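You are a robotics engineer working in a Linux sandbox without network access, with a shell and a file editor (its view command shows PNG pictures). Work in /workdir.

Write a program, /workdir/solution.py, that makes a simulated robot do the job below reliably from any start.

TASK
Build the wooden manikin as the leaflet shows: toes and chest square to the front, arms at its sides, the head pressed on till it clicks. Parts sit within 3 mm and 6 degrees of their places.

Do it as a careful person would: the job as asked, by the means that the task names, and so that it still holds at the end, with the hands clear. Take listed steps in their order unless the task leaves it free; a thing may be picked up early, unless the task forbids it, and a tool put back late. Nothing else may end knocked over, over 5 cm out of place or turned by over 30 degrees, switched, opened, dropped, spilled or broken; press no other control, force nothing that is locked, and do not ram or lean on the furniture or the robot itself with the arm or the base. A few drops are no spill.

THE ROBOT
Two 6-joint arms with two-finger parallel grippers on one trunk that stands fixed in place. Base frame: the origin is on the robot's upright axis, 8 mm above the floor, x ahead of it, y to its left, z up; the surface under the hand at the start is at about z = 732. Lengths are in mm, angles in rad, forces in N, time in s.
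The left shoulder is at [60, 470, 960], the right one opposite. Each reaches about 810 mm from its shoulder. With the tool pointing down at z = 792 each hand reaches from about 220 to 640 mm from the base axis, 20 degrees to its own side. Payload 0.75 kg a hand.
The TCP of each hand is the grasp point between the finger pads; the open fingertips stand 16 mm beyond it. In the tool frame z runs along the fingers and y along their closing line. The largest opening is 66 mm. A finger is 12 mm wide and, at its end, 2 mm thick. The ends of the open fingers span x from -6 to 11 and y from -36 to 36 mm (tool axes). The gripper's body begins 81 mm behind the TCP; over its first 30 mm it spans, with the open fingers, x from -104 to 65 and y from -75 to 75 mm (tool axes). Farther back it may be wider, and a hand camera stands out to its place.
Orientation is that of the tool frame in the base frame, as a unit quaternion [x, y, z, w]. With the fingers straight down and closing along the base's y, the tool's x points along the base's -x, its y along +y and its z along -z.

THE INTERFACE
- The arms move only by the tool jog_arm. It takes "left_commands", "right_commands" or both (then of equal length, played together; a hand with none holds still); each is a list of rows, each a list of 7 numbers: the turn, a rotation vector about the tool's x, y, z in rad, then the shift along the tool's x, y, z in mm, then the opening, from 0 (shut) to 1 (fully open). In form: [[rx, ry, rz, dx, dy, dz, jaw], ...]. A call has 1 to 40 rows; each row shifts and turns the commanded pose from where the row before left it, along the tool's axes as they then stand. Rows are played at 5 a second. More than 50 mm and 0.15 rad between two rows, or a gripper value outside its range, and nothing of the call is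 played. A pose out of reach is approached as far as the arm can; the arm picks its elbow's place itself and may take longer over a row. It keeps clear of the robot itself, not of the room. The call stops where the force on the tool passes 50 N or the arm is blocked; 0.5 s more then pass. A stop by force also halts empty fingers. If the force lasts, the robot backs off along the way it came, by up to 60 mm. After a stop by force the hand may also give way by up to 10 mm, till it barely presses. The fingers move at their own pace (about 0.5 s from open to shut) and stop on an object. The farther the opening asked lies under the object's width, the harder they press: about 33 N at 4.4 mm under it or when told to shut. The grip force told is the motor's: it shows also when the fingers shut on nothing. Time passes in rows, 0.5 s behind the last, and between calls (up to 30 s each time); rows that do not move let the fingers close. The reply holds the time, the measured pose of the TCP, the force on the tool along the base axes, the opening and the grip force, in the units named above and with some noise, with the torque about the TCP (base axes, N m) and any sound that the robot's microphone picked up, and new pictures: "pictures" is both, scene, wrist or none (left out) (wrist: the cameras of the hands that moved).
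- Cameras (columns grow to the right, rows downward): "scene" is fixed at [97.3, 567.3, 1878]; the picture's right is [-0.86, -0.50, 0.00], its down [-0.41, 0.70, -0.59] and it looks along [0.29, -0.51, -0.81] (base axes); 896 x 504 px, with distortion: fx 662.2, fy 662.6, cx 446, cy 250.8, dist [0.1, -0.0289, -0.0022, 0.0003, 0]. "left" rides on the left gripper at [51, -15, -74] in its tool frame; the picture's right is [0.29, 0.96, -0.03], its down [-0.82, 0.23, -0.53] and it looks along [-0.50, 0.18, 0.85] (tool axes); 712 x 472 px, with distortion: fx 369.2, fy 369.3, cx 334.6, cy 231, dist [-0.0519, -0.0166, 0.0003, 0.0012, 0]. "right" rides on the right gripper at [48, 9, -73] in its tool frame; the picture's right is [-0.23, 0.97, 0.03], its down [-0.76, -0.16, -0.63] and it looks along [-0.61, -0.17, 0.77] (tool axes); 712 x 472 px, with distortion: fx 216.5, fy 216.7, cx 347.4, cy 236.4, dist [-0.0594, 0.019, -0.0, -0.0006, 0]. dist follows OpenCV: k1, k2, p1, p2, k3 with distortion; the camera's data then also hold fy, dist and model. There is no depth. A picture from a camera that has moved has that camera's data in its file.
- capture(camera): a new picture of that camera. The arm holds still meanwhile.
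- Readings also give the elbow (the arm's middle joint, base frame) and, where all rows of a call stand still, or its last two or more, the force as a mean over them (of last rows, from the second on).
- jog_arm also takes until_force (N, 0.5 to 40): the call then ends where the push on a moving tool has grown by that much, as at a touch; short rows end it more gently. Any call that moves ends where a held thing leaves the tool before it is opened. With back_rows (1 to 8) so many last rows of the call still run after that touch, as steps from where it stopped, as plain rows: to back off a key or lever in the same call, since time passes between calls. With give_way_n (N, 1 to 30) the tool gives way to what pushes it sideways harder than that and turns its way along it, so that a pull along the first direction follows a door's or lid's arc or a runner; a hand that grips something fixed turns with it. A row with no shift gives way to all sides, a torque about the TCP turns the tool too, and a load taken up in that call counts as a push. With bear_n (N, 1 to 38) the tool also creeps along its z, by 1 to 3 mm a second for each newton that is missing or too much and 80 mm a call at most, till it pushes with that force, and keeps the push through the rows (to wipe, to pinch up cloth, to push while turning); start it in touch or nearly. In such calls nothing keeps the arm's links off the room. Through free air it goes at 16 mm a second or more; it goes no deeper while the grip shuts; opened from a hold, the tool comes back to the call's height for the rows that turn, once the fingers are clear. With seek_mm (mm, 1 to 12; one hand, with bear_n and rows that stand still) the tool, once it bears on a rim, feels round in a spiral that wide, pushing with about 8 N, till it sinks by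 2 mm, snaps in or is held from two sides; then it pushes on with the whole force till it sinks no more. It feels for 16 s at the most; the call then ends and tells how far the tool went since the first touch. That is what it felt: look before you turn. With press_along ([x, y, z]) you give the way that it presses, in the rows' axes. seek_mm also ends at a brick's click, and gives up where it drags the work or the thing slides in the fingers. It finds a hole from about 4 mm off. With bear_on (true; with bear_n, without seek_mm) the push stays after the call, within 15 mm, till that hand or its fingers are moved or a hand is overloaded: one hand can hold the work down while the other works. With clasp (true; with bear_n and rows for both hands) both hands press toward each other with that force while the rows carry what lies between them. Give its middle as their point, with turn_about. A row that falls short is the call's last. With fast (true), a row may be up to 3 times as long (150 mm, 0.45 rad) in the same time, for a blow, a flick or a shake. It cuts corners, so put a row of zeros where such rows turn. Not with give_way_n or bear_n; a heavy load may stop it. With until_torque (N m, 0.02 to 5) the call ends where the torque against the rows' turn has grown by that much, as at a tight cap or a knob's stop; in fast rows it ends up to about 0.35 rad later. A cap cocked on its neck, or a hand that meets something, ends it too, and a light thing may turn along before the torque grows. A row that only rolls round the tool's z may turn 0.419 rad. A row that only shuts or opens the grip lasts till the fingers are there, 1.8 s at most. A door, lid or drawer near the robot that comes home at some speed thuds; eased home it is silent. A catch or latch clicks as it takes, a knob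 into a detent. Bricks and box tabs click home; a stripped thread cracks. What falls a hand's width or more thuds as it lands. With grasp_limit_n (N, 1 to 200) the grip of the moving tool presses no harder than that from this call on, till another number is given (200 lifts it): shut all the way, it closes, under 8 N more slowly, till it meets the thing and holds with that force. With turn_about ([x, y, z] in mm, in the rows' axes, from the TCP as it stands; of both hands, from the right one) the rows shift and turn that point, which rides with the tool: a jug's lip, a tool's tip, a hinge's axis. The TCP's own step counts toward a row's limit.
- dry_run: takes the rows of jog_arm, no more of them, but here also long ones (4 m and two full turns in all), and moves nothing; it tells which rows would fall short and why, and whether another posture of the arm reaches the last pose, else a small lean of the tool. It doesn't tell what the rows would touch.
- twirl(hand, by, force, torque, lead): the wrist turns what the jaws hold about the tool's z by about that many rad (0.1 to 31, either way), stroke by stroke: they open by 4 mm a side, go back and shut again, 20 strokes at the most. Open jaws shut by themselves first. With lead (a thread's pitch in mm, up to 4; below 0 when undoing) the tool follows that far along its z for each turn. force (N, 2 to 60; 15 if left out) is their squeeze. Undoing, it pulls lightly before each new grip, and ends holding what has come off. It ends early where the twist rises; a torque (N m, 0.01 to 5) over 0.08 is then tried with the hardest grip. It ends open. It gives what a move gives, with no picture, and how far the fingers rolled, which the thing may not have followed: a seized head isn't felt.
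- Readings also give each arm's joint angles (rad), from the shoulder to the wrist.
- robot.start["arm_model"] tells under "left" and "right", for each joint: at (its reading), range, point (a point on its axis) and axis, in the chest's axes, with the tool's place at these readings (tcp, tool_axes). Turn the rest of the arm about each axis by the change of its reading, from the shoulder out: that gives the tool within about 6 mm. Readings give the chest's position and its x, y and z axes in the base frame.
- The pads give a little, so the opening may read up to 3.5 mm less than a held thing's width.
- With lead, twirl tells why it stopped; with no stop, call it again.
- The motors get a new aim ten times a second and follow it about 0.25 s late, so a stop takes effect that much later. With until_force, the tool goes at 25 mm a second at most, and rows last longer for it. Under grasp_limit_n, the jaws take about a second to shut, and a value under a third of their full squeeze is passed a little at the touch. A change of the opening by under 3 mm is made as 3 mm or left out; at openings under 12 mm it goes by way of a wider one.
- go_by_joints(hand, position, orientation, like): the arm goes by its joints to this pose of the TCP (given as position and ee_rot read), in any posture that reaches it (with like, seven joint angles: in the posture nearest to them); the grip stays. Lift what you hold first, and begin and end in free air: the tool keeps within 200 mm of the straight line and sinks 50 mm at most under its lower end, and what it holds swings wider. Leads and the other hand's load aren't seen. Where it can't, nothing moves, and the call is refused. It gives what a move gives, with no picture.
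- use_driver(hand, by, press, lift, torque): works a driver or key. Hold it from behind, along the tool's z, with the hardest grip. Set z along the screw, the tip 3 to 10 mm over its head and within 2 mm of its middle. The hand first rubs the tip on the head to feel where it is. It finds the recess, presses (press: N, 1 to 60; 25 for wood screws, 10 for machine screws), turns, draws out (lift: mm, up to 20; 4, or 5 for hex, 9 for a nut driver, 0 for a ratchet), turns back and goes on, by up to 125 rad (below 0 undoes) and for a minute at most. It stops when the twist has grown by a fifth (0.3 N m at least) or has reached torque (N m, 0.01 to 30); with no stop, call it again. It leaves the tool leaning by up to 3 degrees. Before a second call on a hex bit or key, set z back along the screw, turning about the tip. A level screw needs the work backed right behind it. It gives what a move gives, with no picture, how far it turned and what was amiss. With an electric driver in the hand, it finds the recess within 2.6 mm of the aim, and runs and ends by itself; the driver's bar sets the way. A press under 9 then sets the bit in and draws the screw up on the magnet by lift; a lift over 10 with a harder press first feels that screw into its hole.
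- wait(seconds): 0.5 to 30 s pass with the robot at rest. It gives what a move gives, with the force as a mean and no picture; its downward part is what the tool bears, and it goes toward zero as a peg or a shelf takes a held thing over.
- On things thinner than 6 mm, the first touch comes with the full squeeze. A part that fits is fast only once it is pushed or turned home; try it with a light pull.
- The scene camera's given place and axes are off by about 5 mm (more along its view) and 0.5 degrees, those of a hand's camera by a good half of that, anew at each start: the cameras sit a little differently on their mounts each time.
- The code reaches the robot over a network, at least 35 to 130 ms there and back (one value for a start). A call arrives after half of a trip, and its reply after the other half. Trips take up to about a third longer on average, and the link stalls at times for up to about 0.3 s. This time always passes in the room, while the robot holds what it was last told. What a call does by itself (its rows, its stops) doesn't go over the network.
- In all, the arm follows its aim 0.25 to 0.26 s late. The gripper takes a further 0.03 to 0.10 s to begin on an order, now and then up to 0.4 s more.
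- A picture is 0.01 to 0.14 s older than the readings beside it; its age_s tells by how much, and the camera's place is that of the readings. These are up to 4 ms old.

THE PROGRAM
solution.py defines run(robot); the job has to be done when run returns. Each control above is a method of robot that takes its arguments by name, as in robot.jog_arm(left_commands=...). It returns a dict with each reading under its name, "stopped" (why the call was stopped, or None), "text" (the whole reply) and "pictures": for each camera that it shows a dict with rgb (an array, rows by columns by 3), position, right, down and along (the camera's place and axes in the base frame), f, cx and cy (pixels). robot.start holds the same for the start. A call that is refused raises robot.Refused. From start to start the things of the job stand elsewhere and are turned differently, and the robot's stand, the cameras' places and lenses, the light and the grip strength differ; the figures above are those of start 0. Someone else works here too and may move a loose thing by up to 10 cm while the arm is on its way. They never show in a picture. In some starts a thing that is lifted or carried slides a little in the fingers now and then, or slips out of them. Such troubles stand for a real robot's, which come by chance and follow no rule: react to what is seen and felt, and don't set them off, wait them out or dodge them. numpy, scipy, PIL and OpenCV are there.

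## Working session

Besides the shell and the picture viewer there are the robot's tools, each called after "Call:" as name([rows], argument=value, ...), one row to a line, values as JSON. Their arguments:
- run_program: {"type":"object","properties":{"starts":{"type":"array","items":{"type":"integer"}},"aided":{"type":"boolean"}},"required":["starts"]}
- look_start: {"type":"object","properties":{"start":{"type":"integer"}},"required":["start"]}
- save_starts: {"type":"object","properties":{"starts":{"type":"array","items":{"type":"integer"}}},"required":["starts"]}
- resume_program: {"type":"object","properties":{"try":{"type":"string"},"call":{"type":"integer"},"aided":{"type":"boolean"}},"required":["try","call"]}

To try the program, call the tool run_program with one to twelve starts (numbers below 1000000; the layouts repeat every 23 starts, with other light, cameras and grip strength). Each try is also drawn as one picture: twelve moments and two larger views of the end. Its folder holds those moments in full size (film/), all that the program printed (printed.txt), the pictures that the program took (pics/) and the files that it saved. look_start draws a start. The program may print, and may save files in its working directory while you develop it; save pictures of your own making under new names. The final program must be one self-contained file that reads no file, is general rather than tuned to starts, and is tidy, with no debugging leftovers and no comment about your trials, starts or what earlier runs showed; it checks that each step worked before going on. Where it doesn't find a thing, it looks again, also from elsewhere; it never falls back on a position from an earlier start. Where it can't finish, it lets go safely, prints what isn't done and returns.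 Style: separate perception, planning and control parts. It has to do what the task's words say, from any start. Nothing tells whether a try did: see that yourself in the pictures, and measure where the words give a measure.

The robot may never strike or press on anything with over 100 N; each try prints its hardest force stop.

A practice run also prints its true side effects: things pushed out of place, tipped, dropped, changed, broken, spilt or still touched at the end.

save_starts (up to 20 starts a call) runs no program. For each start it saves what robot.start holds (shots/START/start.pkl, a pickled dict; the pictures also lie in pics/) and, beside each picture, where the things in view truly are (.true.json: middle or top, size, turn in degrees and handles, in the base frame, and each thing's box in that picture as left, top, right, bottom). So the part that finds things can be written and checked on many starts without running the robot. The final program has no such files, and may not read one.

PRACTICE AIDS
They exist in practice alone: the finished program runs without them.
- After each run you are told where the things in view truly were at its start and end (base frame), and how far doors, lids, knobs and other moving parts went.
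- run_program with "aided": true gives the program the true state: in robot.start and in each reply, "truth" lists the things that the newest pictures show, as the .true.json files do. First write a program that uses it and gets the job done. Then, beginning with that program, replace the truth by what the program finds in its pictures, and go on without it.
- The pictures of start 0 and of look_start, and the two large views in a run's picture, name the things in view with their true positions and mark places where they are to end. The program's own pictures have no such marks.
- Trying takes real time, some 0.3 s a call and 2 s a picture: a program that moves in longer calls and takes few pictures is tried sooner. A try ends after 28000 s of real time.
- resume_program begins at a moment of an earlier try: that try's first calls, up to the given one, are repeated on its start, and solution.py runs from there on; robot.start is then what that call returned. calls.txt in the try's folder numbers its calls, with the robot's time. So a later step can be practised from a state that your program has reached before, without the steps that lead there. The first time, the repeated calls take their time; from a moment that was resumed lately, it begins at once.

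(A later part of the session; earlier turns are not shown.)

```bash
cd /workdir && cat src/42_grips.py
```

```text
# ======================================================================================
# Planning: grips and seats
# ======================================================================================

PLAY = 10.0                     # how much wider than a part the fingers open
ROUGH = 6.0                     # how far off a place that was seen from afar may be
CROWN, CROWN_GAP = 42.0, 5.0    # the height at which fingers bear on the head, and how far over it they come in
ASTRIDE = 12.5                  # how far they are open then
NO_WAY_YET = 80.0               # the cost of the rest of a way that is not known yet
APPROACH, HOVER = 45.0, 22.0    # the straight ways along the fingers and over a seat or its pin

# Where each thing may be pinched: the point, the headings from which the hand may come, and how
# much less this pinch is liked.
ALONG_X, ALONG_Y, ALL_ROUND = full_turn(2), full_turn(2) + np.pi / 2, full_turn(24)
PINCHES = {
    "plinth": [((0, 0, 70), ALONG_Y, 0), ((0, 0, 121), ALONG_Y, 0)],
    "shin": [((0, 0, 40), ALL_ROUND, 0), ((0, 0, 49), ALL_ROUND, 1.5), ((0, 0, 30), ALL_ROUND, 1.5), ((0, -20, 4), ALL_ROUND, 5)],
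    "thigh": [((0, 0, 46), ALL_ROUND, 0), ((0, 0, 33), ALL_ROUND, 1.5), ((0, 0, 52), ALL_ROUND + np.pi / 24, 3)],
    "hip": [((0, 0, 10), ALONG_X, 0), ((0, 0, 10), ALL_ROUND, 1.5), ((0, 0, 17), ALL_ROUND, 3), ((0, 0, 50), full_turn(12), 12)],
    "waist": [((0, 0, 8.5), ALL_ROUND, 0)],
    "chest": [((0, 0, 38), ALL_ROUND, 0), ((0, 0, 13), ALL_ROUND, 4)],
    "arm": [((12.6, 0, -7), ALL_ROUND, 0), ((0, 0, 7.25), ALL_ROUND, 0.5), ((13.6, 0, -22), ALL_ROUND, 2), ((16.1, 0, -57), ALL_ROUND, 3)],
    "head": [((0, 0, 30), ALL_ROUND, 0)],
}


@dataclass(frozen=True)
class Step:
    """A step of the leaflet: the part, and the figure's side (+1 or -1) where there are two."""
    name: str
    side: int = 0


HIP, CHEST, HEAD = Step("hip"), Step("chest"), Step("head")
STEPS = [Step("shin", 1), Step("shin", -1), Step("thigh", 1), Step("thigh", -1), HIP, Step("waist"), CHEST,
         Step("arm", 1), Step("arm", -1), HEAD]


@dataclass
class Seat:
    """A place for a thing: a point of its owner, over which the owner's pin rises so far.

    The ways are the attitudes that the thing may have there, against the heading of the front.
    """
    owner: Thing
    point: tuple
    ways: np.ndarray
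    front: Thing
    rise: float = 0.0
    step: Step = None

    @property
    def halt(self):
        """The height down to which a part slides freely."""
        return 9.0 if self.step == HEAD else 4.0

    def frame(self, height=0.0):
        return shift(apply(self.owner.at(*self.point), UP * height)) @ spin(heading(self.front.pose))

    def perches(self, name, count):
        """Poses, so many all round, in which a part of that name may sit on the pin."""
        if name in ROUND_PARTS:
            return np.array([self.frame(height) for height in (0, 4, 8)])
        return self.frame() @ spin(full_turn(count)) @ (HANGING if name == "arm" else np.eye(4))

    def nearest(self, part, height=0.0):
        """The allowed pose, at a height over the seat, that asks the least turn of the part."""
        poses, turn = self.frame(height) @ self.ways, part.pose[:3, :3]
        if part.name not in ROUND_PARTS:
            return poses[np.sum(poses[:, :3, :3] * turn, axis=(1, 2)).argmax()]
        pose = poses[np.argmax(poses[:, :3, 2] @ turn[:, 2])]
        return pose_of(swing(turn[:, 2], pose[:3, 2]) @ turn, pose[:3, 3])

    def offset(self, part):
        """How far a part is over the seat and beside its pin, and how far it is turned and tilted."""
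        height = part.pose[2, 3] - self.nearest(part)[2, 3]
        twist = twist_between(self.nearest(part, height), part.pose)
        return Offset(height, length(twist[3:]), twist[2], length(twist[:2]))

    def holds(self, part, play=2.5):
        """Whether the seat's pin is in the part's bore, as far as a measurement with that play tells."""
        offset = self.offset(part)
        return -1.5 - play < offset.height < self.rise - 5.5 + play and offset.aside < play and abs(part.pose[2, 2]) > 0.95


Offset = namedtuple("Offset", "height aside turn tilt")


def seat_for(scene, step):
    legs, trunk = ("plinth", "shin", "thigh", "hip"), ("hip", "waist", "chest", "head")
    if step.name in legs:
        owner, x, top = scene.plinth, step.side * LEG_SPREAD, ROD_TOP
        z = sum(HEIGHT[name] for name in legs[:legs.index(step.name)])
    elif step.name in trunk:
        owner, x, top = scene.built[HIP], 0, SPINE_TOP
        z = sum(HEIGHT[name] for name in trunk[:trunk.index(step.name)])
    else:
        owner, z, top = scene.built[CHEST], SHOULDER_SEAT, SHOULDER_TOP
        x = step.side * SHOULDER_SPREAD * np.sign(owner.pose[:3, 0] @ scene.plinth.pose[:3, 0])
    turns = {"shin": [0], "arm": [np.arccos(step.side)], "hip": ALONG_X, "chest": ALONG_X}.get(step.name, ALL_ROUND)
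    return Seat(owner, (x, 0, z), spin(turns), scene.plinth, (top - z) * owner.scale, step)


def open_seats(scene):
    """The seats that the leaflet fills next."""
    steps = [step for step in STEPS if step not in scene.built]
    return [seat_for(scene, step) for step in steps if step.name == steps[0].name]


def post_seats(scene):
    board = scene.board
    return [Seat(board, (*post, POST_SEAT), spin(ALL_ROUND), board, (POST_TOP - POST_SEAT) * board.scale) for post in POSTS]


def lowered(arm):
    """The attitude of a held part as it is, lowered till it or a finger meets the plane z = 0."""
    lowest = min(apply(arm.pose, solid.corners)[:, 2].min() for solid in arm.front)
    return pose_of(arm.held.pose[:3, :3], UP * (arm.held.pose[2, 3] - lowest))


def waiting_seats(scene, part, attitudes, chance):
    """Free places on the board and its posts, near the robot, where a part can wait for a new grip."""
    board, taken, rated = scene.board, cKDTree(scene.obstacles(without=part)[:, :2]), []
    corners = thinned(part.shape.skin, 8.0)
    for attitude in itertools.islice(itertools.cycle(attitudes), 2000):
        seat = Seat(board, (*chance.uniform(-1, 1, 2) * BOARD[:2], BOARD[2]), spin(chance.uniform(0, 2 * np.pi, 1)) @ attitude, board)
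        points = apply(seat.frame() @ seat.ways[0], corners)
        gap = taken.query(points[:, :2])[0].min()
        if gap > 10:
            rated.append((0.1 * points[:, 0].mean() - min(gap, 30), seat))
    posts = [seat for seat in post_seats(scene) if part.name == "arm"
             and not any(seat.holds(other, ROUGH) for other in scene.loose if other is not part)]
    return ([replace(seat, ways=way[None]) for seat in posts for way in seat.ways]
            + [seat for _, seat in sorted(rated, key=first)[:80]])


def depth_on_board(board, points):
    return (np.multiply(BOARD[:2], board.scale) - np.abs(apply(inverse(board.pose), points)[..., :2])).min(axis=-1)


def plinth_seat(scene):
    """A spot near the plinth where it stands level and well inside the board's edge."""
    board, plinth = scene.board, scene.plinth
    spots = map_points(2.0, 0, (-46, 47), (-46, 47)).reshape(-1, 3)
    spots = spots[length(spots) < 43] + [*plinth.pose[:2, 3], board.at(0, 0, BOARD[2])[2, 3]]
    obstacles = scene.obstacles(without=plinth)
    obstacles = obstacles[np.abs(obstacles[:, 2] - spots[0, 2] - 20) < 17]
    gap = cKDTree(obstacles[:, :2]).query(spots[:, :2])[0] - 62 * plinth.scale
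    cost = 30 / depth_on_board(board, spots).clip(0.1, 50) + 15 / gap.clip(0.1, 25) + 0.005 * length(spots - plinth.pose[:3, 3])
    return Seat(board, apply(inverse(board.pose), spots[cost.argmin()]) / board.scale,
                spin([heading(plinth.pose) - heading(board.pose)]), board)


def stands_firm(scene, margin):
    """Whether the plinth is level, with its middle inside the board's edge by the margin or as far as can be."""
    now, best = depth_on_board(scene.board, np.array([scene.plinth.pose, plinth_seat(scene).frame()])[:, :3, 3])
    return angle_between(scene.plinth.pose[:3, 2], UP) < 2 * DEG and now > min(margin, 0.6 * best)


Grips = namedtuple("Grips", "holds widths costs")


@functools.lru_cache(maxsize=None)
def grips_for(name, scale):
    """The ways to hold a thing: tool poses in its frame, widths and costs.

    A grip counts if both fingers first meet the thing near the pinch, about opposite each other.
    """
    found, skin = [], np.concatenate([solid.skin(1.2) for solid in kit_shape(name, scale).solids])
    widest, depths, axes = (18, (5, 12.5), SPLAY) if name == "arm" else (50, (10.5,) if name == "head" else (5, 11), np.eye(4))
    rolls = np.add.outer(ALONG_X, [0, -0.3, 0.3] if name == "head" else [0]).ravel()
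    for point, headings, cost in PINCHES[name]:
        for azimuth, pitch, roll, depth in itertools.product(headings, np.arange(-70, 91, 10) * DEG, rolls, depths):
            hold = shift(np.multiply(point, scale)) @ axes @ pointing(azimuth, pitch, roll) @ shift([-4, 0, -depth])
            points = apply(inverse(hold), skin)
            between = points[between_fingers(points)]
            low, high = between[:, 1].min(), between[:, 1].max()
            touches = np.array([between[np.abs(between[:, 1] - y) < 0.25].mean(axis=0) for y in (low, high)])
            slant = angle_between(touches[1] - touches[0], [0, 1, 0])
            if length(touches[:, ::2] - [4, depth]).max() < 11 and slant < 0.5 and points[:, 2].min() > -65 and high - low < widest * scale:
                found.append((hold @ shift([0, (low + high) / 2, 0]), high - low,
                              cost + 0.15 * (depth - 5) + 60 * slant ** 2 + 8 * abs(wrap(roll, np.pi))))
    return Grips(*map(np.array, zip(*found)))


def cheapest(bounds, cost_of):
    """The least cost and its index, asking only for those costs that their lower bounds leave open."""
    best = np.inf, 0
    for index in np.argsort(bounds):
        if not bounds[index] < best[0]:
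            break
        best = min(best, (cost_of(index), index))
    return best


def crowding(seat, tools):
    """The cost of fingers that, setting the head on its seat, rise into the way of a hand on its crown."""
    edges, _, back = FINGER_SECTIONS[1]
    rise = np.max([tools[:, 2] @ (x, 0, back, 1) for x in edges], axis=0) - seat.frame(CROWN * seat.owner.scale)[2, 3]
    return np.where(rise < 8, 1.2 * np.maximum(rise + 4, 0), np.inf)


class Station:
    """Rates how well an arm can take or leave a thing in one of some poses, with each grip.

    The empty hand moves along its fingers there, and the full one straight up or down.
    """
    least_gap, joint_margin = 0.7, 0.035

    def __init__(self, arm, room, grips, poses, lift, seat=None):
        self.arm, self.room, self.grips, self.lift, self.seat, self.known = arm, room, grips, lift, seat, {}
        self.tools = poses @ grips.holds[:, None]
        self.strains = np.full(self.tools.shape[:2], np.inf)
        corners = np.concatenate([solid.corners for solid in fingers(10) + hand_back(arm.mount)])
        self.unrated = (self.tools[..., 2, :3] @ corners.T).min(axis=-1) + self.tools[..., 2, 3] > room.floor(poses[0, :3, 3]) - 11

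    def bounds(self, wanted):
        """The least strain with each of the wanted grips."""
        fresh = self.unrated & wanted[:, None]
        paths = self.paths(self.tools[fresh])
        smooth = np.abs(np.diff(paths, axis=1)).max(axis=(1, 2)) < 0.4
        strains = strain(self.arm, paths, self.joint_margin) + 0.3 * np.fmax(self.arm.chain.load(paths) - 6.5, 0) ** 2
        if self.seat and self.seat.step == HEAD:
            strains += crowding(self.seat, self.tools[fresh])[:, None]
        self.strains[fresh], self.unrated[fresh] = np.where(smooth, strains.max(axis=1), np.inf), False
        return self.strains.min(axis=1)

    def paths(self, tools):
        lifts = shift(np.linspace(0 * UP, self.lift * UP, 2 + int(self.lift / 30)))
        return self.arm.chain.solve(np.concatenate([tools[:, None] @ shift(np.outer([1, 0.6, 0.3], -UP * APPROACH)),
                                                    lifts @ tools[:, None]], axis=1))

    def tightness(self, tool, width):
        key = (*tool[:3, :3].round(2).ravel(), *tool[:3, 3].round(), round(width))
            gap = self.room.arm_gaps(self.arm, self.paths(tool[None])[0], fingers(round(width + PLAY)), self.least_gap).min()
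            self.known[key] = np.inf if gap < self.least_gap else max(12 / (1 + gap) - 1, 0)

    def best(self, grip):
        """The cost and the tool's pose for a grip."""
        tools, strains, width = self.tools[grip], self.strains[grip], self.grips.widths[grip]
        cost, way = cheapest(strains, lambda way: strains[way] + self.tightness(tools[way], width))
        return cost, tools[way]

    def choice(self):
        """A mixed choice of good grips, with their costs."""
        costs = self.grips.costs
        order = costs + self.bounds(costs < np.inf) + np.random.default_rng(0).uniform(0, 25, len(costs))
        rated = ((grip, costs[grip] + self.best(grip)[0]) for grip in np.argsort(order)[:np.isfinite(order).sum()])
        return dict(itertools.islice((entry for entry in rated if entry[1] < np.inf), 24))

    def cost_with(self, other, grip):
        cost = self.best(grip)[0]
        return cost + other.best(grip)[0] if cost < np.inf else cost

    def move(self, part, grip, cost, seat):
        return Move(cost, part, self.arm, inverse(part.pose) @ self.tools[grip, 0], self.grips.widths[grip], self.lift, seat)


def seat_stations(rooms, grips, seats):
    return [Station(arm, room, grips, seat.frame() @ seat.ways, seat.rise + HOVER, seat) for seat in seats for arm, room in rooms.items()]


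@dataclass
class Move:
    """A way for an arm to take a thing, lift it and bring it to a seat."""
    cost: float
    part: Thing
    arm: "Arm"
    hold: np.ndarray
    width: float
    lift: float
    seat: Seat


def best_move(part, sources, targets):
    moves = []
    for source, target in itertools.product(sources, targets):
        if source.arm is target.arm:
            costs = source.grips.costs
            bounds = costs + source.bounds(costs < np.inf)
            cost, grip = cheapest(bounds + target.bounds(bounds < np.inf), lambda grip: costs[grip] + source.cost_with(target, grip))
            moves.append(source.move(part, grip, cost, target.seat))
    return min(moves, key=lambda move: move.cost, default=sources[0].move(part, 0, np.inf, None))


def lift_for(part):
    return 35.0 if part.name == "arm" else 25.0


def part_stations(rooms, part, lift):
    if part.name in ROUND_PARTS:
        part.pose = part.pose @ spin(np.arctan2(-part.pose[2, 1], -part.pose[2, 0]))
    return [Station(arm, room, grips_for(part.name, part.scale), part.pose[None], lift) for arm, room in rooms.items()]


def plan_meeting(room, giver, hold, width, targets, gap):
    """The cost and the posture at which an arm best offers its part to the other arm, with a gap between the hands."""
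    count, chance = 1500, np.random.default_rng(0)
    tools = pose_of(Rotation.random(count, chance).as_matrix(), chance.uniform([300, -150, 1000], [500, 150, 1150], (count, 3)))
    postures = giver.chain.solve(tools)
    easy = np.flatnonzero(strain(giver, postures) < 3)
    easy = easy[room.arm_gaps(giver, postures[easy], [block((-90, 90), (-90, 90), (-80, 90))]) > 25]
    best = np.inf, None
    for target in targets:
        for grip, cost in target.choice.items() if target.arm is not giver else ():
            taker = Station(target.arm, room, Grips(*(column[[grip]] for column in target.grips)), tools[easy] @ inverse(hold), 0.0)
            taker.bounds(np.array([True]))
            costs = cost + taker.strains[0] + strain(giver, postures[easy])
            way = costs.argmin()
            if costs[way] < best[0]:
                taker.room, taker.least_gap = room.beside(giver, postures[easy[way]], width), gap
                cost = costs[way] + 3 * taker.tightness(taker.tools[0, way], taker.grips.widths[0])
                best = min(best, (cost, postures[easy[way]]), key=first)
    return best


def plan_move(scene, part, seats, rooms, chance):
    """The first move that brings a part towards one of the seats, with the cost of the whole way.

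    Where no grip suits both ends well, the part is to be handed over (the move then has no seat),
    or put down where it can be gripped anew.
    """
    grips = grips_for(part.name, part.scale)
    sources, targets = part_stations(rooms, part, lift_for(part)), seat_stations(rooms, grips, seats)
    best = best_move(part, sources, targets)
    if best.cost < 14 or part is scene.plinth:
        return best
    room = Room(scene.obstacles(without=part), scene.floor)
    for source in sources:
        for grip, cost in list(source.choice.items())[:12]:
            if cost + 6 < best.cost:
                cost += 4 + plan_meeting(room, source.arm, grips.holds[grip], grips.widths[grip], targets, 4.0)[0]
                best = min(best, source.move(part, grip, cost, None), key=lambda one: one.cost)
    for seat in waiting_seats(scene, part, resting_poses(part.name, part.scale), chance):
        halts = seat_stations(rooms, grips, [seat])
        move = best_move(part, sources, halts)
        move.cost += 4 if seat.ways[0, 2, 2] > 0.98 else 9
        if move.cost + 2 < best.cost:
            move.cost += min(best_move(part, halts, targets).cost, NO_WAY_YET + seat.rise)
            best = min(best, move, key=lambda one: one.cost)
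    return best


def stepping_stones(scene, part, seats, rooms, chance):
    """Waiting places from which one move brings a part to one of the seats."""
    grips = grips_for(part.name, part.scale)
    targets = seat_stations(rooms, grips, seats)
    rated = [(best_move(part, seat_stations(rooms, grips, [seat]), targets).cost, seat)
             for seat in waiting_seats(scene, part, resting_poses(part.name, part.scale), chance)]
    return [seat for cost, seat in sorted(rated, key=first)[:6] if cost < np.inf]


def plan_odd_grip(part, rooms, chance):
    """A grip somewhat askew of the usual ones, only to get a part out of a tight corner."""
    holds, widths, costs = (np.repeat(column, 12, axis=0) for column in grips_for(part.name, part.scale))
    turns = chance.normal(0, 0.15, (len(holds), 3))
    skew = length(turns[:, ::2])
    grips = Grips(holds @ shift(PAD) @ pose_of(Rotation.from_rotvec(turns).as_matrix()) @ shift(-PAD), widths + 8 * skew, costs + 60 * skew ** 2)
    stations = [Station(arm, room, grips, part.pose[None], lift_for(part)) for arm, room in rooms.items()]
    return best_move(part, stations, stations)


def plan_clearing(scene, part, rooms, away_from, chance):
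    """A move that takes a part out of the way to another one."""
    seats = [seat for seat in waiting_seats(scene, part, resting_poses(part.name, part.scale), chance)
             if length(seat.frame()[:3, 3] - away_from.middle) > 180]
    return best_move(part, part_stations(rooms, part, lift_for(part)), seat_stations(rooms, grips_for(part.name, part.scale), seats))


def plan_turn(part, seat, rooms):
    """A grip with which a part that is on its pin can be set straight."""
    grips, goal = grips_for(part.name, part.scale), seat.nearest(part)[None]
    return best_move(part, part_stations(rooms, part, 2.0), [Station(arm, room, grips, goal, 2.0, seat) for arm, room in rooms.items()])


def plan_twist(part, rooms):
    """A steep pinch on a hanging arm's ball that spares its limb, with the tool's axis through the ball."""
    ball, *limb = part.shape.solids
    aside, pitch, roll = combinations_of(np.arange(-35, 36, 7) * DEG, np.arange(35, 111, 7) * DEG, ALONG_X)
    holds = shift(ball.middle) @ pose_of(about(0, aside)) @ pointing(np.pi, pitch, roll) @ shift([-1, 0, -10])
    skin = np.concatenate([solid.skin(1.2) for solid in limb])
    holds = holds[[np.abs(points[between_fingers(points), 1]).max(initial=0) < 6.8 * part.scale for points in apply(inverse(holds), skin)]]
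    wide, shut = ([Station(arm, room, Grips(holds, np.full(len(holds), width), 20 * (1 + holds[:, 2, 2])), part.pose[None], 0.0)
                   for arm, room in rooms.items()] for width in 14.7 * part.scale - np.array([0, PLAY]))
    return best_move(part, wide, shut)


def plan_press(scene, head, arms):
    """A pose in which the ends or the sides of a free hand's fingers lie level, just over the head's crown.

    A hand that holds the head sinks with it, while all else comes nearer.
    """
    ledges = [(90 * DEG, 0, (4, 0, 15.5)), (22 * DEG, np.pi, (-5, 0, 7)), (13.5 * DEG, 0, (11.5, 0, 7))]
    holds = np.concatenate([pointing(full_turn(48), pitch, roll) @ shift(np.negative(point)) for pitch, roll, point in ledges])
    room, crown = Room(scene.obstacles(without=head) + 11 * UP, scene.floor), head.at(0, 0, CROWN)[:3, 3]
    rooms = {arm: room.beside(other, other.q, other.width - PLAY) for arm, other in (arms, arms[::-1]) if not arm.held}
    wide, narrow = ([Station(arm, rooms[arm], Grips(holds, np.full(len(holds), width - PLAY), np.zeros(len(holds))), shift([crown + UP * gap]), 0.0)
                     for arm in rooms] for width, gap in ((45.0, CROWN_GAP), (ASTRIDE, 0.0)))
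    return best_move(head, wide, narrow)


def plan_delivery(arm, room, seats):
    """The seat that suits the grip which an arm has on its part best, and the tool's pose there."""
    grips = Grips((inverse(arm.held.pose) @ arm.pose)[None], [arm.width], None)
    options = []
    for station in seat_stations({arm: room}, grips, seats):
        station.least_gap, station.joint_margin = -0.6, 0.01
        station.bounds(np.array([True]))
        options.append((*station.best(0), station.seat))
    cost, tool, seat = min(options, key=first, default=(np.inf, None, None))
    return (seat, tool) if cost < np.inf else None
```

```bash
cd /workdir && cat src/50_control.py src/22_manikin.py
```

```text
# ======================================================================================
# Control
# ======================================================================================

LIGHT_FORCE, GRIP_FORCE, FULL_FORCE = 4.0, 20.0, 200.0


class Arm:
    """Moves one arm in joint space and makes up for the sag and friction of its joints."""
    ROW_SHIFT, ROW_TURN, ROWS = 46.0, 0.14, 40
    SOFTNESS = np.array([4.0, 4.1, 4.5, 10.0, 9.0, 10.0]) * 1e-6    # rad for each N mm

    def __init__(self, rig, side):
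        self.rig, self.side = rig, side
        start = rig.robot.start
        self.chain = Chain(start["arm_model"][side], np.array(start["chest position"], float))
        self.held = None            # the thing in the fingers
        self.take_reading(start)
        self.jaw = float(np.clip(self.width / FULL_OPENING, 0, 1))
        self.way = np.ones(6)       # the direction in which each joint last moved
        self.command = None         # the commanded pose, when known
        self.aim = None             # its joint values
        self.mount = inverse(self.pose) @ View(start["pictures"][side], side).told

    def take_reading(self, reply):
        """Merges the coarse joint angles with the finer reading of the tool's pose."""
        side = self.side
        q = self.chain.from_reading(reply[f"{side}_joint angles"])
        read = pose_of(Rotation.from_quat(reply[f"{side}_ee_rot"]).as_matrix(), reply[f"{side}_position"])
        weight = 1 / np.repeat([7e-4, 0.1], 3)
        rows = np.vstack([weight[:, None] * self.chain.jacobian(q), np.eye(6) / 6e-4])
        gap = np.r_[weight * twist_between(self.chain.read_pose(q), read), np.zeros(6)]
        q += np.linalg.lstsq(rows, gap, rcond=None)[0]
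        if self.held:
            self.held.pose = self.chain.pose(q) @ inverse(self.hold)
        self.q, self.width = q, reply[f"{side}_grip_width"]
        self.force = np.array(reply.get(f"{side}_mean force", reply[f"{side}_ft_force"]), float)

    @property
    def pose(self):
        return self.chain.pose(self.q)

    @property
    def hold(self):
        """The tool's pose in the frame of the held thing."""
        return inverse(self.held.pose) @ self.pose

    @property
    def front(self):
        """The fingers and what they hold, in the tool's frame."""
        load = [solid.moved(inverse(self.hold)) for solid in self.held.shape.solids] if self.held else []
        return fingers(round(self.width)) + load

    @property
    def covers(self):
        """The arm as it may stand in a camera's way: poses, solids and margins."""
        _, fore, tool = self.chain.frames(self.q)
        return [(tool, fingers(round(self.width)) + hand_back(self.mount), 2.0), (fore, LINK, 0.0)]

    def lead(self, q, way):
        """How far the command has to be ahead of joints that move in the given directions."""
        load = self.chain.load(q)
        sag = np.array([0, 2.3 + 3.25 * load, 6.5, 0.5, 1.5, 0])
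        friction = np.array([2.4, 7.2 + 1.85 * abs(load), 7.5, 3.5, 4.0, 3.0])
        weight = WEIGHT.get(self.held.name, 0.0) if self.held else 0.0
        return (way * friction - sag) * 1e-3 + (weight and weight * self.SOFTNESS * self.chain.jacobian(q)[5])

    def anchor(self, q):
        """Goes to q by the robot's own joint move, after which the commanded pose is known."""
        self.way = np.where(np.abs(q - self.q) > 0.01, np.sign(q - self.q), 0)
        aim = q + self.lead(q, self.way)
        pose = self.chain.read_pose(aim)
        self.aim = None
        self.rig.call("go_by_joints", hand=self.side, position=pose[:3, 3].tolist(),
                      orientation=Rotation.from_matrix(pose[:3, :3]).as_quat().tolist(),
                      like=self.chain.to_reading(aim))
        self.aim, self.command = aim, pose

    def send(self, aims, **options):
        """Plays joint commands as rows, rounded as the robot rounds them."""
        rows = []
        for aim in aims:
            twist = twist_between(self.command, self.chain.read_pose(aim))
            size = max(length(twist[3:]) / self.ROW_SHIFT, length(twist[:3]) / self.ROW_TURN)
            count = 1 + int(size / (3 if options.get("fast") else 1))
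            for pose in self.chain.read_pose(np.linspace(self.aim, aim, count + 1)[1:]):
                step = inverse(self.command) @ pose
                turn, move = rotation_vector(step[:3, :3]).round(4), step[:3, 3].round(1)
                rows.append([*turn.tolist(), *move.tolist(), self.jaw])
                self.command = self.command @ pose_of(rotation(turn), move)
            self.aim = aim
        for first in range(0, len(rows), self.ROWS):
            reply = self.rig.call("jog_arm", **{f"{self.side}_commands": rows[first:first + self.ROWS]}, **options)
            if reply["stopped"]:
                self.aim, self.command, self.way = self.q.copy(), self.chain.read_pose(self.q), np.zeros(6)
                raise Trouble(f"the {self.side} arm {reply['stopped']}")

    def follow(self, path, take_up=False, **options):
        """Leads the joints through the given values.

        With take_up, joints that turn back first get a row of their own to overcome friction.
        """
        aims, last = [], self.q
        stray = self.aim - self.q - self.lead(self.q, self.way)
        for q in path:
            way = np.where(np.abs(q - last) > 1e-6, np.sign(q - last), self.way)
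            stray = stray * np.exp(-np.abs(q - last).max() / 0.02)
            stray = np.where(way == self.way, stray, 0.0)
            if take_up and np.any(way[1:3] != self.way[1:3]):
                aims.append(last + self.lead(last, 0.8 * way) + stray)
            aims.append(q + self.lead(q, way) + stray)
            self.way, last = way, q
        self.send(aims, **options)

    def travel(self, path):
        """Moves through free air along a joint path, slowly at its ends and corners."""
        path = np.array([self.q, *path])
        bends = angle_between(path[1:-1] - path[:-2], path[2:] - path[1:-1])
        places = []
        for start, end in itertools.pairwise([0, *1 + np.flatnonzero(bends > 0.3), len(path) - 1]):
            shares = np.linspace(0, 1, 4 + int((end - start) / (2.5 if self.held else 4.0)))[1:]
            places += list(start + (end - start) * shares ** 2 * (3 - 2 * shares))
        self.follow(np.array([np.interp(places, np.arange(len(path)), joint) for joint in path.T]).T, fast=True)
        if np.abs(self.q - path[-1]).max() > 0.06:
            self.anchor(path[-1])

    def slide(self, goal, step=3.0, **options):
        """Moves the tool along a straight line, as closely as the joints' limits allow."""
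        path = np.array(list(itertools.accumulate(straight_line(self.pose, goal, step), self.chain.approach, initial=self.q)))
        rest = twist_between(self.chain.pose(path[-1]), goal)
        if length(rest[3:]) > 5 or length(rest[:3]) > 0.2:
            raise Trouble(f"the {self.side} arm cannot follow a straight line there")
        idle = np.abs(path - self.q).max(axis=0) < 8e-4
        path[:, idle] = self.q[idle]
        self.follow(path[1:], take_up=True, **options)

    def miss(self, goal, point, axis):
        """How far a point of the tool is from its goal: across the axis, along it, and the turn."""
        gap = apply(goal, point) - apply(self.pose, point)
        along = gap @ axis
        return length(gap - along * axis), abs(along), length(twist_between(self.pose, goal)[:3])

    def settle(self, goal, point=(0, 0, 0), axis=UP, within=(0.5, 1.0, 0.012), tries=10):
        """Creeps to a pose in small steps, sparing joints that would have to turn back."""
        point = np.asarray(point, float)
        weight = np.zeros((6, 6))
        weight[:3, :3] = np.eye(3) / within[2]
        weight[3:, 3:] = np.eye(3) / within[0] + np.outer(axis, axis) * (1 / within[1] - 1 / within[0])
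        for attempt in range(tries):
            if np.all(self.miss(goal, point, axis) < np.multiply(within, 1 + 0.13 * attempt)):
                break
            gap = weight @ np.r_[twist_between(self.pose, goal)[:3], apply(goal, point) - apply(self.pose, point)]
            self.follow([self.q + self.best_step(weight @ self.chain.jacobian(self.q + self.chain.offsets, point), gap)])

    def best_step(self, effect, gap):
        """The joint step that leaves the least error, counting how roughly each joint answers."""
        onward, back = np.full(6, 5e-4), np.array([1.2, 4.0, 3.0, 1.5, 1.5, 1.5]) * 1e-3
        best = (np.inf, None)
        for moving in itertools.product((False, True), repeat=6):
            moving = np.array(moving)
            if moving.any():
                step = np.zeros(6)
                step[moving] = np.linalg.lstsq(effect[:, moving], gap, rcond=None)[0]
                rough = moving * (np.where(step * self.way > 0, onward, back) + 0.05 * np.abs(step))
                cost = np.sum((gap - effect @ step) ** 2) + np.sum((effect * rough) ** 2)
                best = min(best, (cost, step), key=lambda entry: entry[0])
        return best[1]

    def roll(self, angle):
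        """Turns the last joint and no other."""
        self.send(self.aim + np.outer(np.linspace(0, angle, 4)[1:], np.eye(6)[5]))
        self.way = np.r_[self.way[:5], np.sign(angle)]

    def push_down(self, start, point, force):
        """Winds the joints up, so that a point of the tool pushes straight down, plumb under where it started."""
        sunk = (apply(self.pose, point) - apply(start, point)) * UP
        q = self.chain.approach(self.q, shift(sunk) @ start)
        aim = q + self.lead(q, self.way) - force * self.SOFTNESS * self.chain.jacobian(q + self.chain.offsets, point)[5]
        self.send([*np.linspace(self.aim, aim, 4)[1:], aim])

    def relax(self):
        """Takes the strain out of joints that are held up."""
        self.way = np.zeros(6)
        self.send(np.linspace(self.aim, self.q + self.lead(self.q, self.way), 6)[1:])

    def set_jaw(self, width, force=FULL_FORCE):
        self.jaw = float(np.clip(width / FULL_OPENING, 0, 1))
        self.send([self.aim, self.aim], grasp_limit_n=force)


class Rig:
    """The robot in its scene: moves the arms clear of all things and takes pictures with them."""

    def __init__(self, robot):
        self.robot, self.scene = robot, None
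        self.clicked = False        # whether the microphone has picked up a click
        self.arms = [Arm(self, side) for side in SIDES]
        self.chance = np.random.default_rng(0)

    def call(self, name, **arguments):
        try:
            reply = getattr(self.robot, name)(**arguments)
        except self.robot.Refused as refusal:
            raise Trouble(f"{name} was refused: {refusal}") from refusal
        self.clicked |= any(sound in str(reply.get("heard")) for sound in ("click", "snap"))
        if "left_position" in reply:
            for arm in self.arms:
                arm.take_reading(reply)
        return reply

    def other(self, arm):
        return self.arms[1 - self.arms.index(arm)]

    def room(self, arm, without=None):
        other = self.other(arm)
        return Room(self.scene.obstacles(without or arm.held), self.scene.floor).beside(other, other.q, other.width)

    def rooms(self, part):
        return {arm: self.room(arm, part) for arm in self.arms}

    def go(self, arm, q):
        if not arm.chain.within_limits(q, 0.0):
            raise Trouble(f"the {arm.side} arm cannot reach there")
        if np.abs(arm.q - q).max() > 0.01:
            arm.travel(find_route(arm, q, self.room(arm)))

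    def rest(self, *arms):
        for arm in arms:
            if np.abs(arm.q - rest_posture(arm)).max() > 0.04:
                self.go(arm, rest_posture(arm))
                arm.anchor(rest_posture(arm))
            if arm.jaw < 1 and not arm.held:
                arm.set_jaw(FULL_OPENING)

    def look(self, arm):
        self.call("wait", seconds=0.5)
        view = View(self.call("capture", camera=arm.side)["pictures"][arm.side], arm.side, arm.q, arm.width)
        view.place_on(arm.chain, arm.mount)
        view.other_hand = self.other(arm).covers
        return view

    def look_at(self, arm, thing, eye, count, also=()):
        """Views of a thing, and also of some points, from other sides than an eye has and than each other."""
        probes = np.array([*apply(thing.pose, self.chance.choice(thing.shape.filling, 6)), *also])
        covers = [(one.pose, one.shape.solids, -2.0) for one in self.scene.things if one is not thing] + self.other(arm).covers
        views = []
        for _ in range(count):
            postures = view_postures(arm, probes, covers, [eye] + [view.eye for view in views], self.room(arm))
            for q in itertools.islice(postures, 0, 40, 10):
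                with contextlib.suppress(NoWay):
                    self.go(arm, q)
                    views.append(self.look(arm))
                    break
        return views

    def watch(self, arm, thing, also=()):
        """Views of a thing: one from the hand that works on it, and two from the other hand."""
        own = self.look(arm)
        views = [own, *self.look_at(self.other(arm), thing, own.eye, 2, also)]
        self.rest(self.other(arm))
        return views

    def tour(self, targets, pitches, distances, room):
        """Views of the targets by one arm after the other."""
        views = []
        for arm in self.arms:
            own = room.beside(self.other(arm), self.other(arm).q, FULL_OPENING)
            for q in survey_postures(arm, targets, pitches, distances, own, self.chance):
                with contextlib.suppress(NoWay):
                    arm.travel(find_route(arm, q, own))
                    views.append(self.look(arm))
            arm.travel(find_route(arm, rest_posture(arm), own))
        return views

    def overview(self, columns):
        """Views of the whole work area, taken from well above all that may be there."""
        targets = np.array(combinations_of([370, 490, 610], np.linspace(-330, 170, columns), [np.mean(WORK_Z)])).T
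        points = block((680, 700), WORK_Y, (900, 1030)).skin(20)
        if self.scene:
            points = np.concatenate([points, self.scene.obstacles()])
        return self.tour(targets, (0.6, 1.6), (220, 380), Room(points, lambda places: WORK_Z[1] + 125))

    def side_views(self, count):
        """Views from postures like those in which the arms will work on the figure."""
        targets = self.scene.plinth.middle + self.chance.uniform([-60, -120, 50], [60, 120, 260], (count, 3))
        return self.tour(targets, (0.0, 0.8), (60, 200), Room(self.scene.obstacles(), self.scene.floor))


# The kit at its usual size. A part's frame lies at the lower mouth of its bore, with z along the
# bore and the figure's front towards -y.
HEIGHT = {"plinth": 17.3, "shin": 56.0, "thigh": 58.0, "hip": 32.7, "waist": 14.85, "chest": 48.0, "arm": 14.5}
WEIGHT = {"plinth": 7.0}        # in N; the other parts are too light to matter
ROD_TOP, LEG_SPREAD, SPINE_TOP = 147.0, 11.65, 107.5
SHOULDER_SPREAD, SHOULDER_SEAT, SHOULDER_TOP = 29.5, 28.5, 45.0
BOARD = (250.0, 135.0, 10.0)
POSTS, POST_SEAT, POST_TOP = [(-215, 90), (180, 70)], 120.0, 136.0
PEGS = [(-60, 60), (40, 60), (105, 50), (-162, 40), (-138, 40), (-190, -70), (-120, -70), (120, -70), (190, -70)]
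LABEL = [(x, y, HEIGHT["plinth"]) for x, y in ((-20.5, -35), (20.5, -35), (20.5, -48.5), (-20.5, -48.5))]
INSTEP = [(x, y, 6.9) for x, y in ((6, -5), (7.3, -21.5), (4, -30.6), (-4, -30.6), (-7.3, -21.5), (-6, -5))]
ROUND_PARTS = ("thigh", "waist", "head")
SPLAY = pose_of(about(1, -4 * DEG))                         # how an arm's limb slants away from its bore
HANGING = pose_of(about(1, 3.8 * DEG), [-0.5, 0, 0.3])      # how an arm leans on its pin


def pin(low, high, x=0.0, y=0.0):
    return turned({low: 1.8, high - 2: 1.8, high: 0.9}, x, y, sides=12)


def kit_solids():
    disc = turned({0: 62, 12.5: 62, HEIGHT["plinth"]: 55}, sides=32)
    foot = [(x, y, height) for x, y, z in INSTEP for height in (0, z)]
    limb = (turned({-82: 2.5, -81: 3.3, -56: 5.4, -49.3: 4, -45.5: 5, -42: 3.8, -40: 4.7, -7: 6.1, 7: 5.3, 11: 2.3}, sides=16)
            + turned({-101.4: 1.6, -92: 5.4, -86: 5.2, -82: 3.6}, oval=0.53, sides=16))
    slant = shift([12.1, 0, 0]) @ SPLAY
    return {
        "board": ([block((-BOARD[0], BOARD[0]), (-BOARD[1], BOARD[1]), (-1, BOARD[2] - 1))]
                  + [turned({BOARD[2]: 3.5, POST_SEAT: 3.5}, x, y, sides=12)[0] for x, y in POSTS]),
        "disc": disc,
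        "plinth": disc + pin(17, ROD_TOP, LEG_SPREAD) + pin(17, ROD_TOP, -LEG_SPREAD),
        "shin": turned({0: 7.3, 7: 7.3, 13: 5.4, 40: 8.2, 56: 6.3})[::-1] + [Solid(np.array(foot))],
        "thigh": turned({0: 4.5, 2: 6.5, 5: 7.5, 8: 7, 10.4: 6, 10.5: 7.4, 46: 10.6, 58: 8})[::-1],
        "hip": turned({0: 13.3, 8: 14.9, 20: 13.3, 31.5: 9.8, 32.7: 8}, oval=1.6) + pin(32, SPINE_TOP),
        "waist": turned({0: 7.5, 3: 9.8, 7.4: 10.75, 11.85: 9.8, 14.85: 7.5}),
        "chest": (turned({0: 9.3, 30: 13.3, 40: 14, 45: 11.3, 48: 5.3}, oval=1.5) + [block((-33, 33), (-4, 4), (26, SHOULDER_SEAT))]
                  + pin(28, SHOULDER_TOP, SHOULDER_SPREAD) + pin(28, SHOULDER_TOP, -SHOULDER_SPREAD)),
        "arm": turned({0: 4.9, 3.7: 7.1, 7.25: 7.35, 10.5: 7, 14.5: 4.5}) + [solid.moved(slant) for solid in limb],
        "head": turned({0: 5.6, 9: 5.6, 15: 9.3, 25: 12, 32: 12.8, 38: 10.5, 42: 6.5, 44: 2})[::-1],
    }


KIT = kit_solids()


@functools.lru_cache(maxsize=None)
def kit_shape(name, scale):
    marks = np.zeros((0, 2, 3))
    if name == "plinth":
        marks = loop(LABEL, 10)
    elif name in HEIGHT and name != "hip":
        marks = loop(about(2, full_turn(12)) @ [2.4, 0, HEIGHT[name]], 1)
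    if name == "shin":
        marks = np.concatenate([marks, loop(INSTEP, 4)])
    return Shape([Solid(solid.corners * scale) for solid in KIT[name]], marks * [[scale], [1]],
                 12.0 if name == "board" else 2.0)


@functools.lru_cache(maxsize=None)
def resting_poses(name, scale):
    """The ways in which a part can rest on the plane z = 0, with its weight over the origin."""
    shape = kit_shape(name, scale)
    hull, weight = Solid(shape.corners), shape.filling.mean(axis=0)
    heights = -(hull.normals @ weight + hull.levels)
    steady = hull.distance(weight + hull.normals * heights[:, None]) < 0.02
    downs = [-UP] * (name != "arm")
    for down in hull.normals[steady & (heights < 30)][np.argsort(heights[steady & (heights < 30)])]:
        if name in ROUND_PARTS:
            down = np.array([length(down[:2]), 0, -abs(down[2]) if name == "waist" else down[2]])
        if all(angle_between(down, other) > 0.5 for other in downs):
            downs.append(down)
    turns = [swing(down + [1e-6, 0, 0], -UP) for down in downs]
    return [pose_of(turn, [*-(turn @ weight)[:2], -(shape.corners @ turn[2]).min()]) for turn in turns]


@dataclass(eq=False)
class Thing:
    """A thing of the kit and where it is.

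    So many points of its outline were last in sight, and the pictures bore out such a share of them.
    """
    name: str
    scale: float
    pose: np.ndarray
    support: float = 0.0
    in_sight: int = 0

    @property
    def shape(self):
        return kit_shape(self.name, self.scale)

    @property
    def middle(self):
        return apply(self.pose, self.shape.solids[0].middle)

    def at(self, *point):
        """The thing's frame, moved to a point that is given at the kit's usual size."""
        return self.pose @ shift(np.multiply(point, self.scale))

    def adjust(self, change):
        pivot = shift(self.middle)
        self.pose = (nudged(pivot, change[:6]) @ inverse(pivot) @ self.pose
                     @ shift(-change[6] * self.shape.solids[0].middle))
        self.scale *= 1 + change[6]
```

```bash
cd /workdir && cat src/dev.py src/xt.py r.sh build.sh tmp/ls.sh tmp/lb.sh tmp/tr.py tmp/ed.py
```

```text
import pickle,time,sys,types,os,glob,traceback
np.set_printoptions(precision=2,suppress=True,linewidth=170)
_m=types.ModuleType('lib');sys.modules['lib']=_m
for _k,_v in list(globals().items()):
    if isinstance(_v,type) and _v.__module__==Thing.__module__ and _k!='Thing' or _k in('Grips','Offset'): _v.__module__='lib'
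    setattr(_m,_k,_v) if not _k.startswith('__') else None
Thing.__module__='lib'
class D: calls=0;t0=time.time();log=open('log.txt','w');n=0;quiet=0;trace=open('trace.pkl','wb');job=None;reply=None
def log(*a,show=False):
    t=f'{D.calls:4d} '+' '.join(f'{x:.2f}' if isinstance(x,float) else str(x) for x in a);D.log.write(t+'\n');D.log.flush()
    if show: print(t)
Rig.__getstate__=lambda s:{k:v for k,v in s.__dict__.items() if k!='robot'}
View.__getstate__=lambda s:{**{k:v for k,v in s.__dict__.items() if k not in('other_hand','lens_table','rgb')},'png':cv2.imencode('.png',s.rgb)[1],'oh':[(p,[o.corners for o in so],m) for p,so,m in s.other_hand]}
def _scs(s,d):
    s.__dict__.update(d)
    if 'fixed' in d and 'leaflet' not in d:
        m=over_board(s.board,s.fixed,3);s.leaflet=s.fixed[~m];s.fittings=apply(inverse(s.board.pose),s.fixed[m])
Scene.__setstate__=_scs
def wrapf(owner,name,before=None,after=None):
    f=owner[name] if isinstance(owner,dict) else getattr(owner,name)
    def g(*a,**k):
        c=before(*a,**k) if before else None
        r=f(*a,**k)
        if after: after(r,c,*a,**k)
        return r
    owner.__setitem__(name,g) if isinstance(owner,dict) else setattr(owner,name,g)
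G=globals()
def _call(r,c,rig,name,**k):
    D.calls+=1
    if 'time_s' in r:
        D.reply=r;a=rig.arms['right_commands' in k or k.get('hand')=='right'];f=sys._getframe(2);st=[]
        while f: st.append(f.f_code.co_name);f=f.f_back
        pickle.dump((D.calls,r['time_s'],time.time()-D.t0,[s for s in st if s!='g'][:7],a.side,a.q,a.aim,a.way,a.force,r[a.side+'_wrist_torque'],a.width,a.pose),D.trace);D.trace.flush()
    for l in r['text'].splitlines():
        if any(w in l.lower() for w in('sound','heard','click','thud')): log('SOUND',l,show=True)
    if time.time()-D.t0>4800: raise TimeoutError
    if r.get('stopped'): log('STOP',r['stopped'],show=True)
wrapf(Rig,'call',after=_call)
def _fit0(doubts,views,others=(),reaches=None,play=0): return [t.pose for t in doubts]
def _fit(r,c,doubts,views,others=(),reaches=None,play=0):
    caller=sys._getframe(2).f_code.co_name
    if caller in('fit_from','find_parts','find_board','find_plinth','find_loose'): return
    D.n+=1
    log('  fit',D.n,caller,''.join(v.side[0] for v in views),*[f'{t.name} s{t.support:.2f} n{t.in_sight} r{(twist_between(p,t.pose)[:3]/DEG).round(1)} d{twist_between(p,t.pose)[3:].round(1)}' for t,p in zip(doubts,c)])
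    for v in views:
        if not hasattr(v,'id'): v.id=f'v{D.n}_{views.index(v)}.pkl';pickle.dump(v,open(v.id,'wb'))
    pickle.dump((doubts,c,[v.id for v in views],list(others),reaches),open(f'fit{D.n}.pkl','wb'))
wrapf(G,'fit',_fit0,_fit)
def _ff(r,c,poses,t,*a):
    if len(poses)>1 or (t.support<.45 and t.in_sight>40): log('  fit_from',len(poses),t.name,t.support,t.in_sight)
wrapf(G,'fit_from',after=_ff)
def so(o): return f'h{o.height:.1f} a{o.aside:.1f} turn{o.turn/DEG:.1f} tilt{o.tilt/DEG:.1f}'
wrapf(G,'measure_held',after=lambda r,c,rig,arm,seat:log(' measured',so(r),'rise',float(seat.rise)))
wrapf(G,'lower',after=lambda r,c,arm,seat,h:log(' lowered',r,so(seat.offset(arm.held)),arm.force))
wrapf(G,'aim_at_seat',after=lambda r,c,arm,seat,h:log(' aimed',so(seat.offset(arm.held))))
wrapf(G,'grasp',lambda rig,m:log('GRASP',m.part.name,m.arm.side,f'cost {m.cost:.1f} w{m.width:.1f} at',m.part.middle.round(),'dir',(m.part.pose@m.hold)[:3,2],'->',m.seat and(m.seat.step or m.seat.point)),lambda r,c,rig,m:log(' closed',m.arm.width,'err',twist_between(m.hold,m.arm.hold)[3:]))
def true_turns():
    if 'truth' not in D.job.rig.robot.start: return ''
    T=D.job.rig.call('capture',camera='scene')['truth'];T=T['things'] if isinstance(T,dict) else T
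    P=[t for t in T if 'plinth' in t['name']]
    if not P: return 'TRUE ?'
    P=P[0];F=inverse(shift(P['centre'])@spin(P['yaw']*DEG));o=[]
    for t in T:
        n=t['name'].replace('manikin ','').split()[0]
        if n in('shin','chest','arm') and 'centre' in t:
            c=apply(F,np.array(t['centre']))
            if length(c[:2])<45: o.append(f"{n}{'' if n=='chest' else '+' if c[0]>0 else '-'} {wrap(t['yaw']-P['yaw'],180):.0f}")
    return 'TRUE '+', '.join(sorted(o))
wrapf(Scene,'build',after=lambda r,c,sc,st,p:log('PLACED',st.name,st.side,so(seat_for(sc,st).offset(p)),f'{time.time()-D.t0:.0f}s',true_turns() if st.name in('shin','chest','arm','head') else ''))
def turns(j): return ', '.join(sorted(f"{st.name}{['','+','-'][st.side]} {seat_for(j.scene,st).offset(p).turn/DEG:.1f}" for st,p in j.scene.built.items() if st.name in SQUARE_AT_LAST))
wrapf(Job,'correct',lambda j,st:log('CORRECT',st.name,st.side,so(seat_for(j.scene,st).offset(j.scene.built[st])),true_turns()))
wrapf(Job,'inspect',after=lambda r,c,j:log('INSPECTED',j.inspected,turns(j),true_turns(),show=j.inspected))
wrapf(G,'twist_arm',lambda rig,m,t:log('TWIST',m.arm.side,float(t/DEG),f'cost {m.cost:.1f} dir',m.hold[:3,2],m.hold[:3,1]))
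wrapf(G,'reach',after=lambda r,c,rig,m,w:w[1]<.3 and log(' reached',apply(inverse(m.part.pose)@m.arm.pose,np.array([4.,0,8]))-apply(m.hold,np.array([4.,0,8]))))
def _ck(r,c,job):
    pickle.dump(job,open(f'ck{D.calls}.pkl','wb'));log('CHECKPOINT',D.reply.get('time_s'),f'{time.time()-D.t0:.0f}s cpu {time.process_time():.0f}s')
    if not os.path.exists('scene.pkl'): pickle.dump(job,open('scene.pkl','wb'))
wrapf(Job,'advance',after=_ck)
def _fm(r,c,job,survey):
    pickle.dump((job,survey.views),open(f'survey{D.calls}.pkl','wb'));log('FOUND',*[f'{p.name}{p.support:.2f}' for p in job.scene.loose])
wrapf(Job,'find_loose',after=_fm)
wrapf(Job,'recover',lambda j,**k:log('TROUBLE',sys.exc_info()[1],*[f.name for f in traceback.extract_tb(sys.exc_info()[2]) if f.name!='g'][2:]))
PATIENCE=4
_init=Job.__init__
def _jinit(self,robot):
    D.job=self
    if robot.start['time_s']>1:
        path=open('/workdir/tmp/resume.txt').read().strip();j=pickle.load(open(path,'rb'));self.__dict__.update(goals=[],inspected=False,troubles=Counter());self.__dict__.update(j.__dict__);self.rig.robot=robot;self.rig.__dict__.setdefault('clicked',False)
        D.calls=int(os.path.basename(path)[2:-4])
    else: _init(self,robot)
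Job.__init__=_jinit
_run=run
def run(robot):
    try: _run(robot)
    except Exception as e: log('EXC',repr(e),*[f'{f.name}:{f.lineno}' for f in traceback.extract_tb(e.__traceback__) if f.name!='g'][2:],show=True)
    log('END',f'{time.time()-D.t0:.0f}s',show=True)

wrapf(G,'set_astride',lambda rig,m:log('PRESS',m.arm.side,f'cost {m.cost:.1f} dir',(m.part.pose@m.hold)[:3,2],'other',rig.other(m.arm).pose[:3,2]),lambda r,c,rig,m:log(' astride',apply(inverse(m.arm.pose),m.part.at(0,0,CROWN)[:3,3]),m.arm.force))
wrapf(Arm,'push_down',after=lambda r,c,a,s,p,f:log(' push',a.side[0],float(f),a.width,a.force.round(),(apply(a.pose,p)-apply(s,p)).round(1)))

def truth(tag,names=('arm','chest','head','hip','plinth')):
    r=D.job.rig.call('capture',camera='scene');T=r.get('truth');T=T['things'] if isinstance(T,dict) and 'things' in T else T
    try:
        if isinstance(T,dict): T=sum([v['things'] if isinstance(v,dict) else v for v in T.values()],[])
        log('TRUTH',tag,D.reply and D.reply['time_s'],*[f"{t['name'].replace('manikin ','')[:5]} {t['yaw']:.0f}/{t['tilt']} {' '.join(f'{x:.0f}' for x in t['centre'])} |" for t in T if any(n in t['name'] for n in names) and 'yaw' in t],show=True)
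    except Exception as e: print('truth?',repr(e),str(T)[:600])
#!/bin/bash
# r.sh RUN CALL : prepare a resume
echo /workdir/runs/$1/ck$2.pkl > /workdir/tmp/resume.txt; ls $(cat /workdir/tmp/resume.txt) >/dev/null; /workdir/build.sh src/dev.py ${@:3}
#!/bin/bash
# build.sh [extra files...]  -> solution.py ; also lib.py without extras
cd /workdir; cat src/[0-9]*.py > tmp/lib.py; cat src/[0-9]*.py "$@" > solution.py; python3 -c "import ast;ast.parse(open('/workdir/solution.py').read())"
#!/bin/bash
# shortest log
for r in "$@"; do echo == $r; grep -h "GRASP\|TROUBLE\|CORRECT\|PRESS\|FOUND\|SOUND\|STOP\|lowered False" /workdir/runs/$r/log.txt | sed -E "s/np.float64//g; s/Step\(name=//; s/side=//; s/([0-9]\.[0-9]{2})[0-9]+/\1/g; s/ at \[.*dir \[[^]]*\]//; s/ +/ /g; s/cost /c/; s/GRASP/G/"| cut -c1-130; grep -h " push" /workdir/runs/$r/log.txt | tail -2; done
#!/bin/bash
# very brief log
/workdir/tmp/lg.sh $1 | awk -v a=${2:-0} -v b=${3:-99999} '$1>=a && $1<=b' | grep -v " closed \| aimed \|lowered True\| measured h[0-9.]* a[0-2]\.. turn-\?[0-3]\.. tilt[0-2]\.\| reached \| fit_from 21 " | sed 's/ cost / c/; s/\. / /g; s/\.\]/]/' | cut -c1-130
from dev import *
for t in trace(sys.argv[1]):
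    if int(sys.argv[2])<=t[0]<=int(sys.argv[3]): print(t[0],f'{t[1]:.1f}','/'.join(t[3][1:4]),t[4][0],t[5],'' if t[6] is None else ((t[6]-t[5])*1e3).round().astype(int),t[8].round().astype(int),t[10],t[11][:3,3].round().astype(int))
import glob
def sub(f,a,b,n=1):
    f=glob.glob(f'/workdir/src/{f}*')[0] if f[0]!='/' else f
    s=open(f).read();assert a in s,(f,a);open(f,'w').write(s.replace(a,b,n))
def between(f,a,b,new):
    f=glob.glob(f'/workdir/src/{f}*')[0] if f[0]!='/' else f
    s=open(f).read();i=s.index(a);j=s.index(b,i) if b else len(s);open(f,'w').write(s[:i]+new+s[j:])
```

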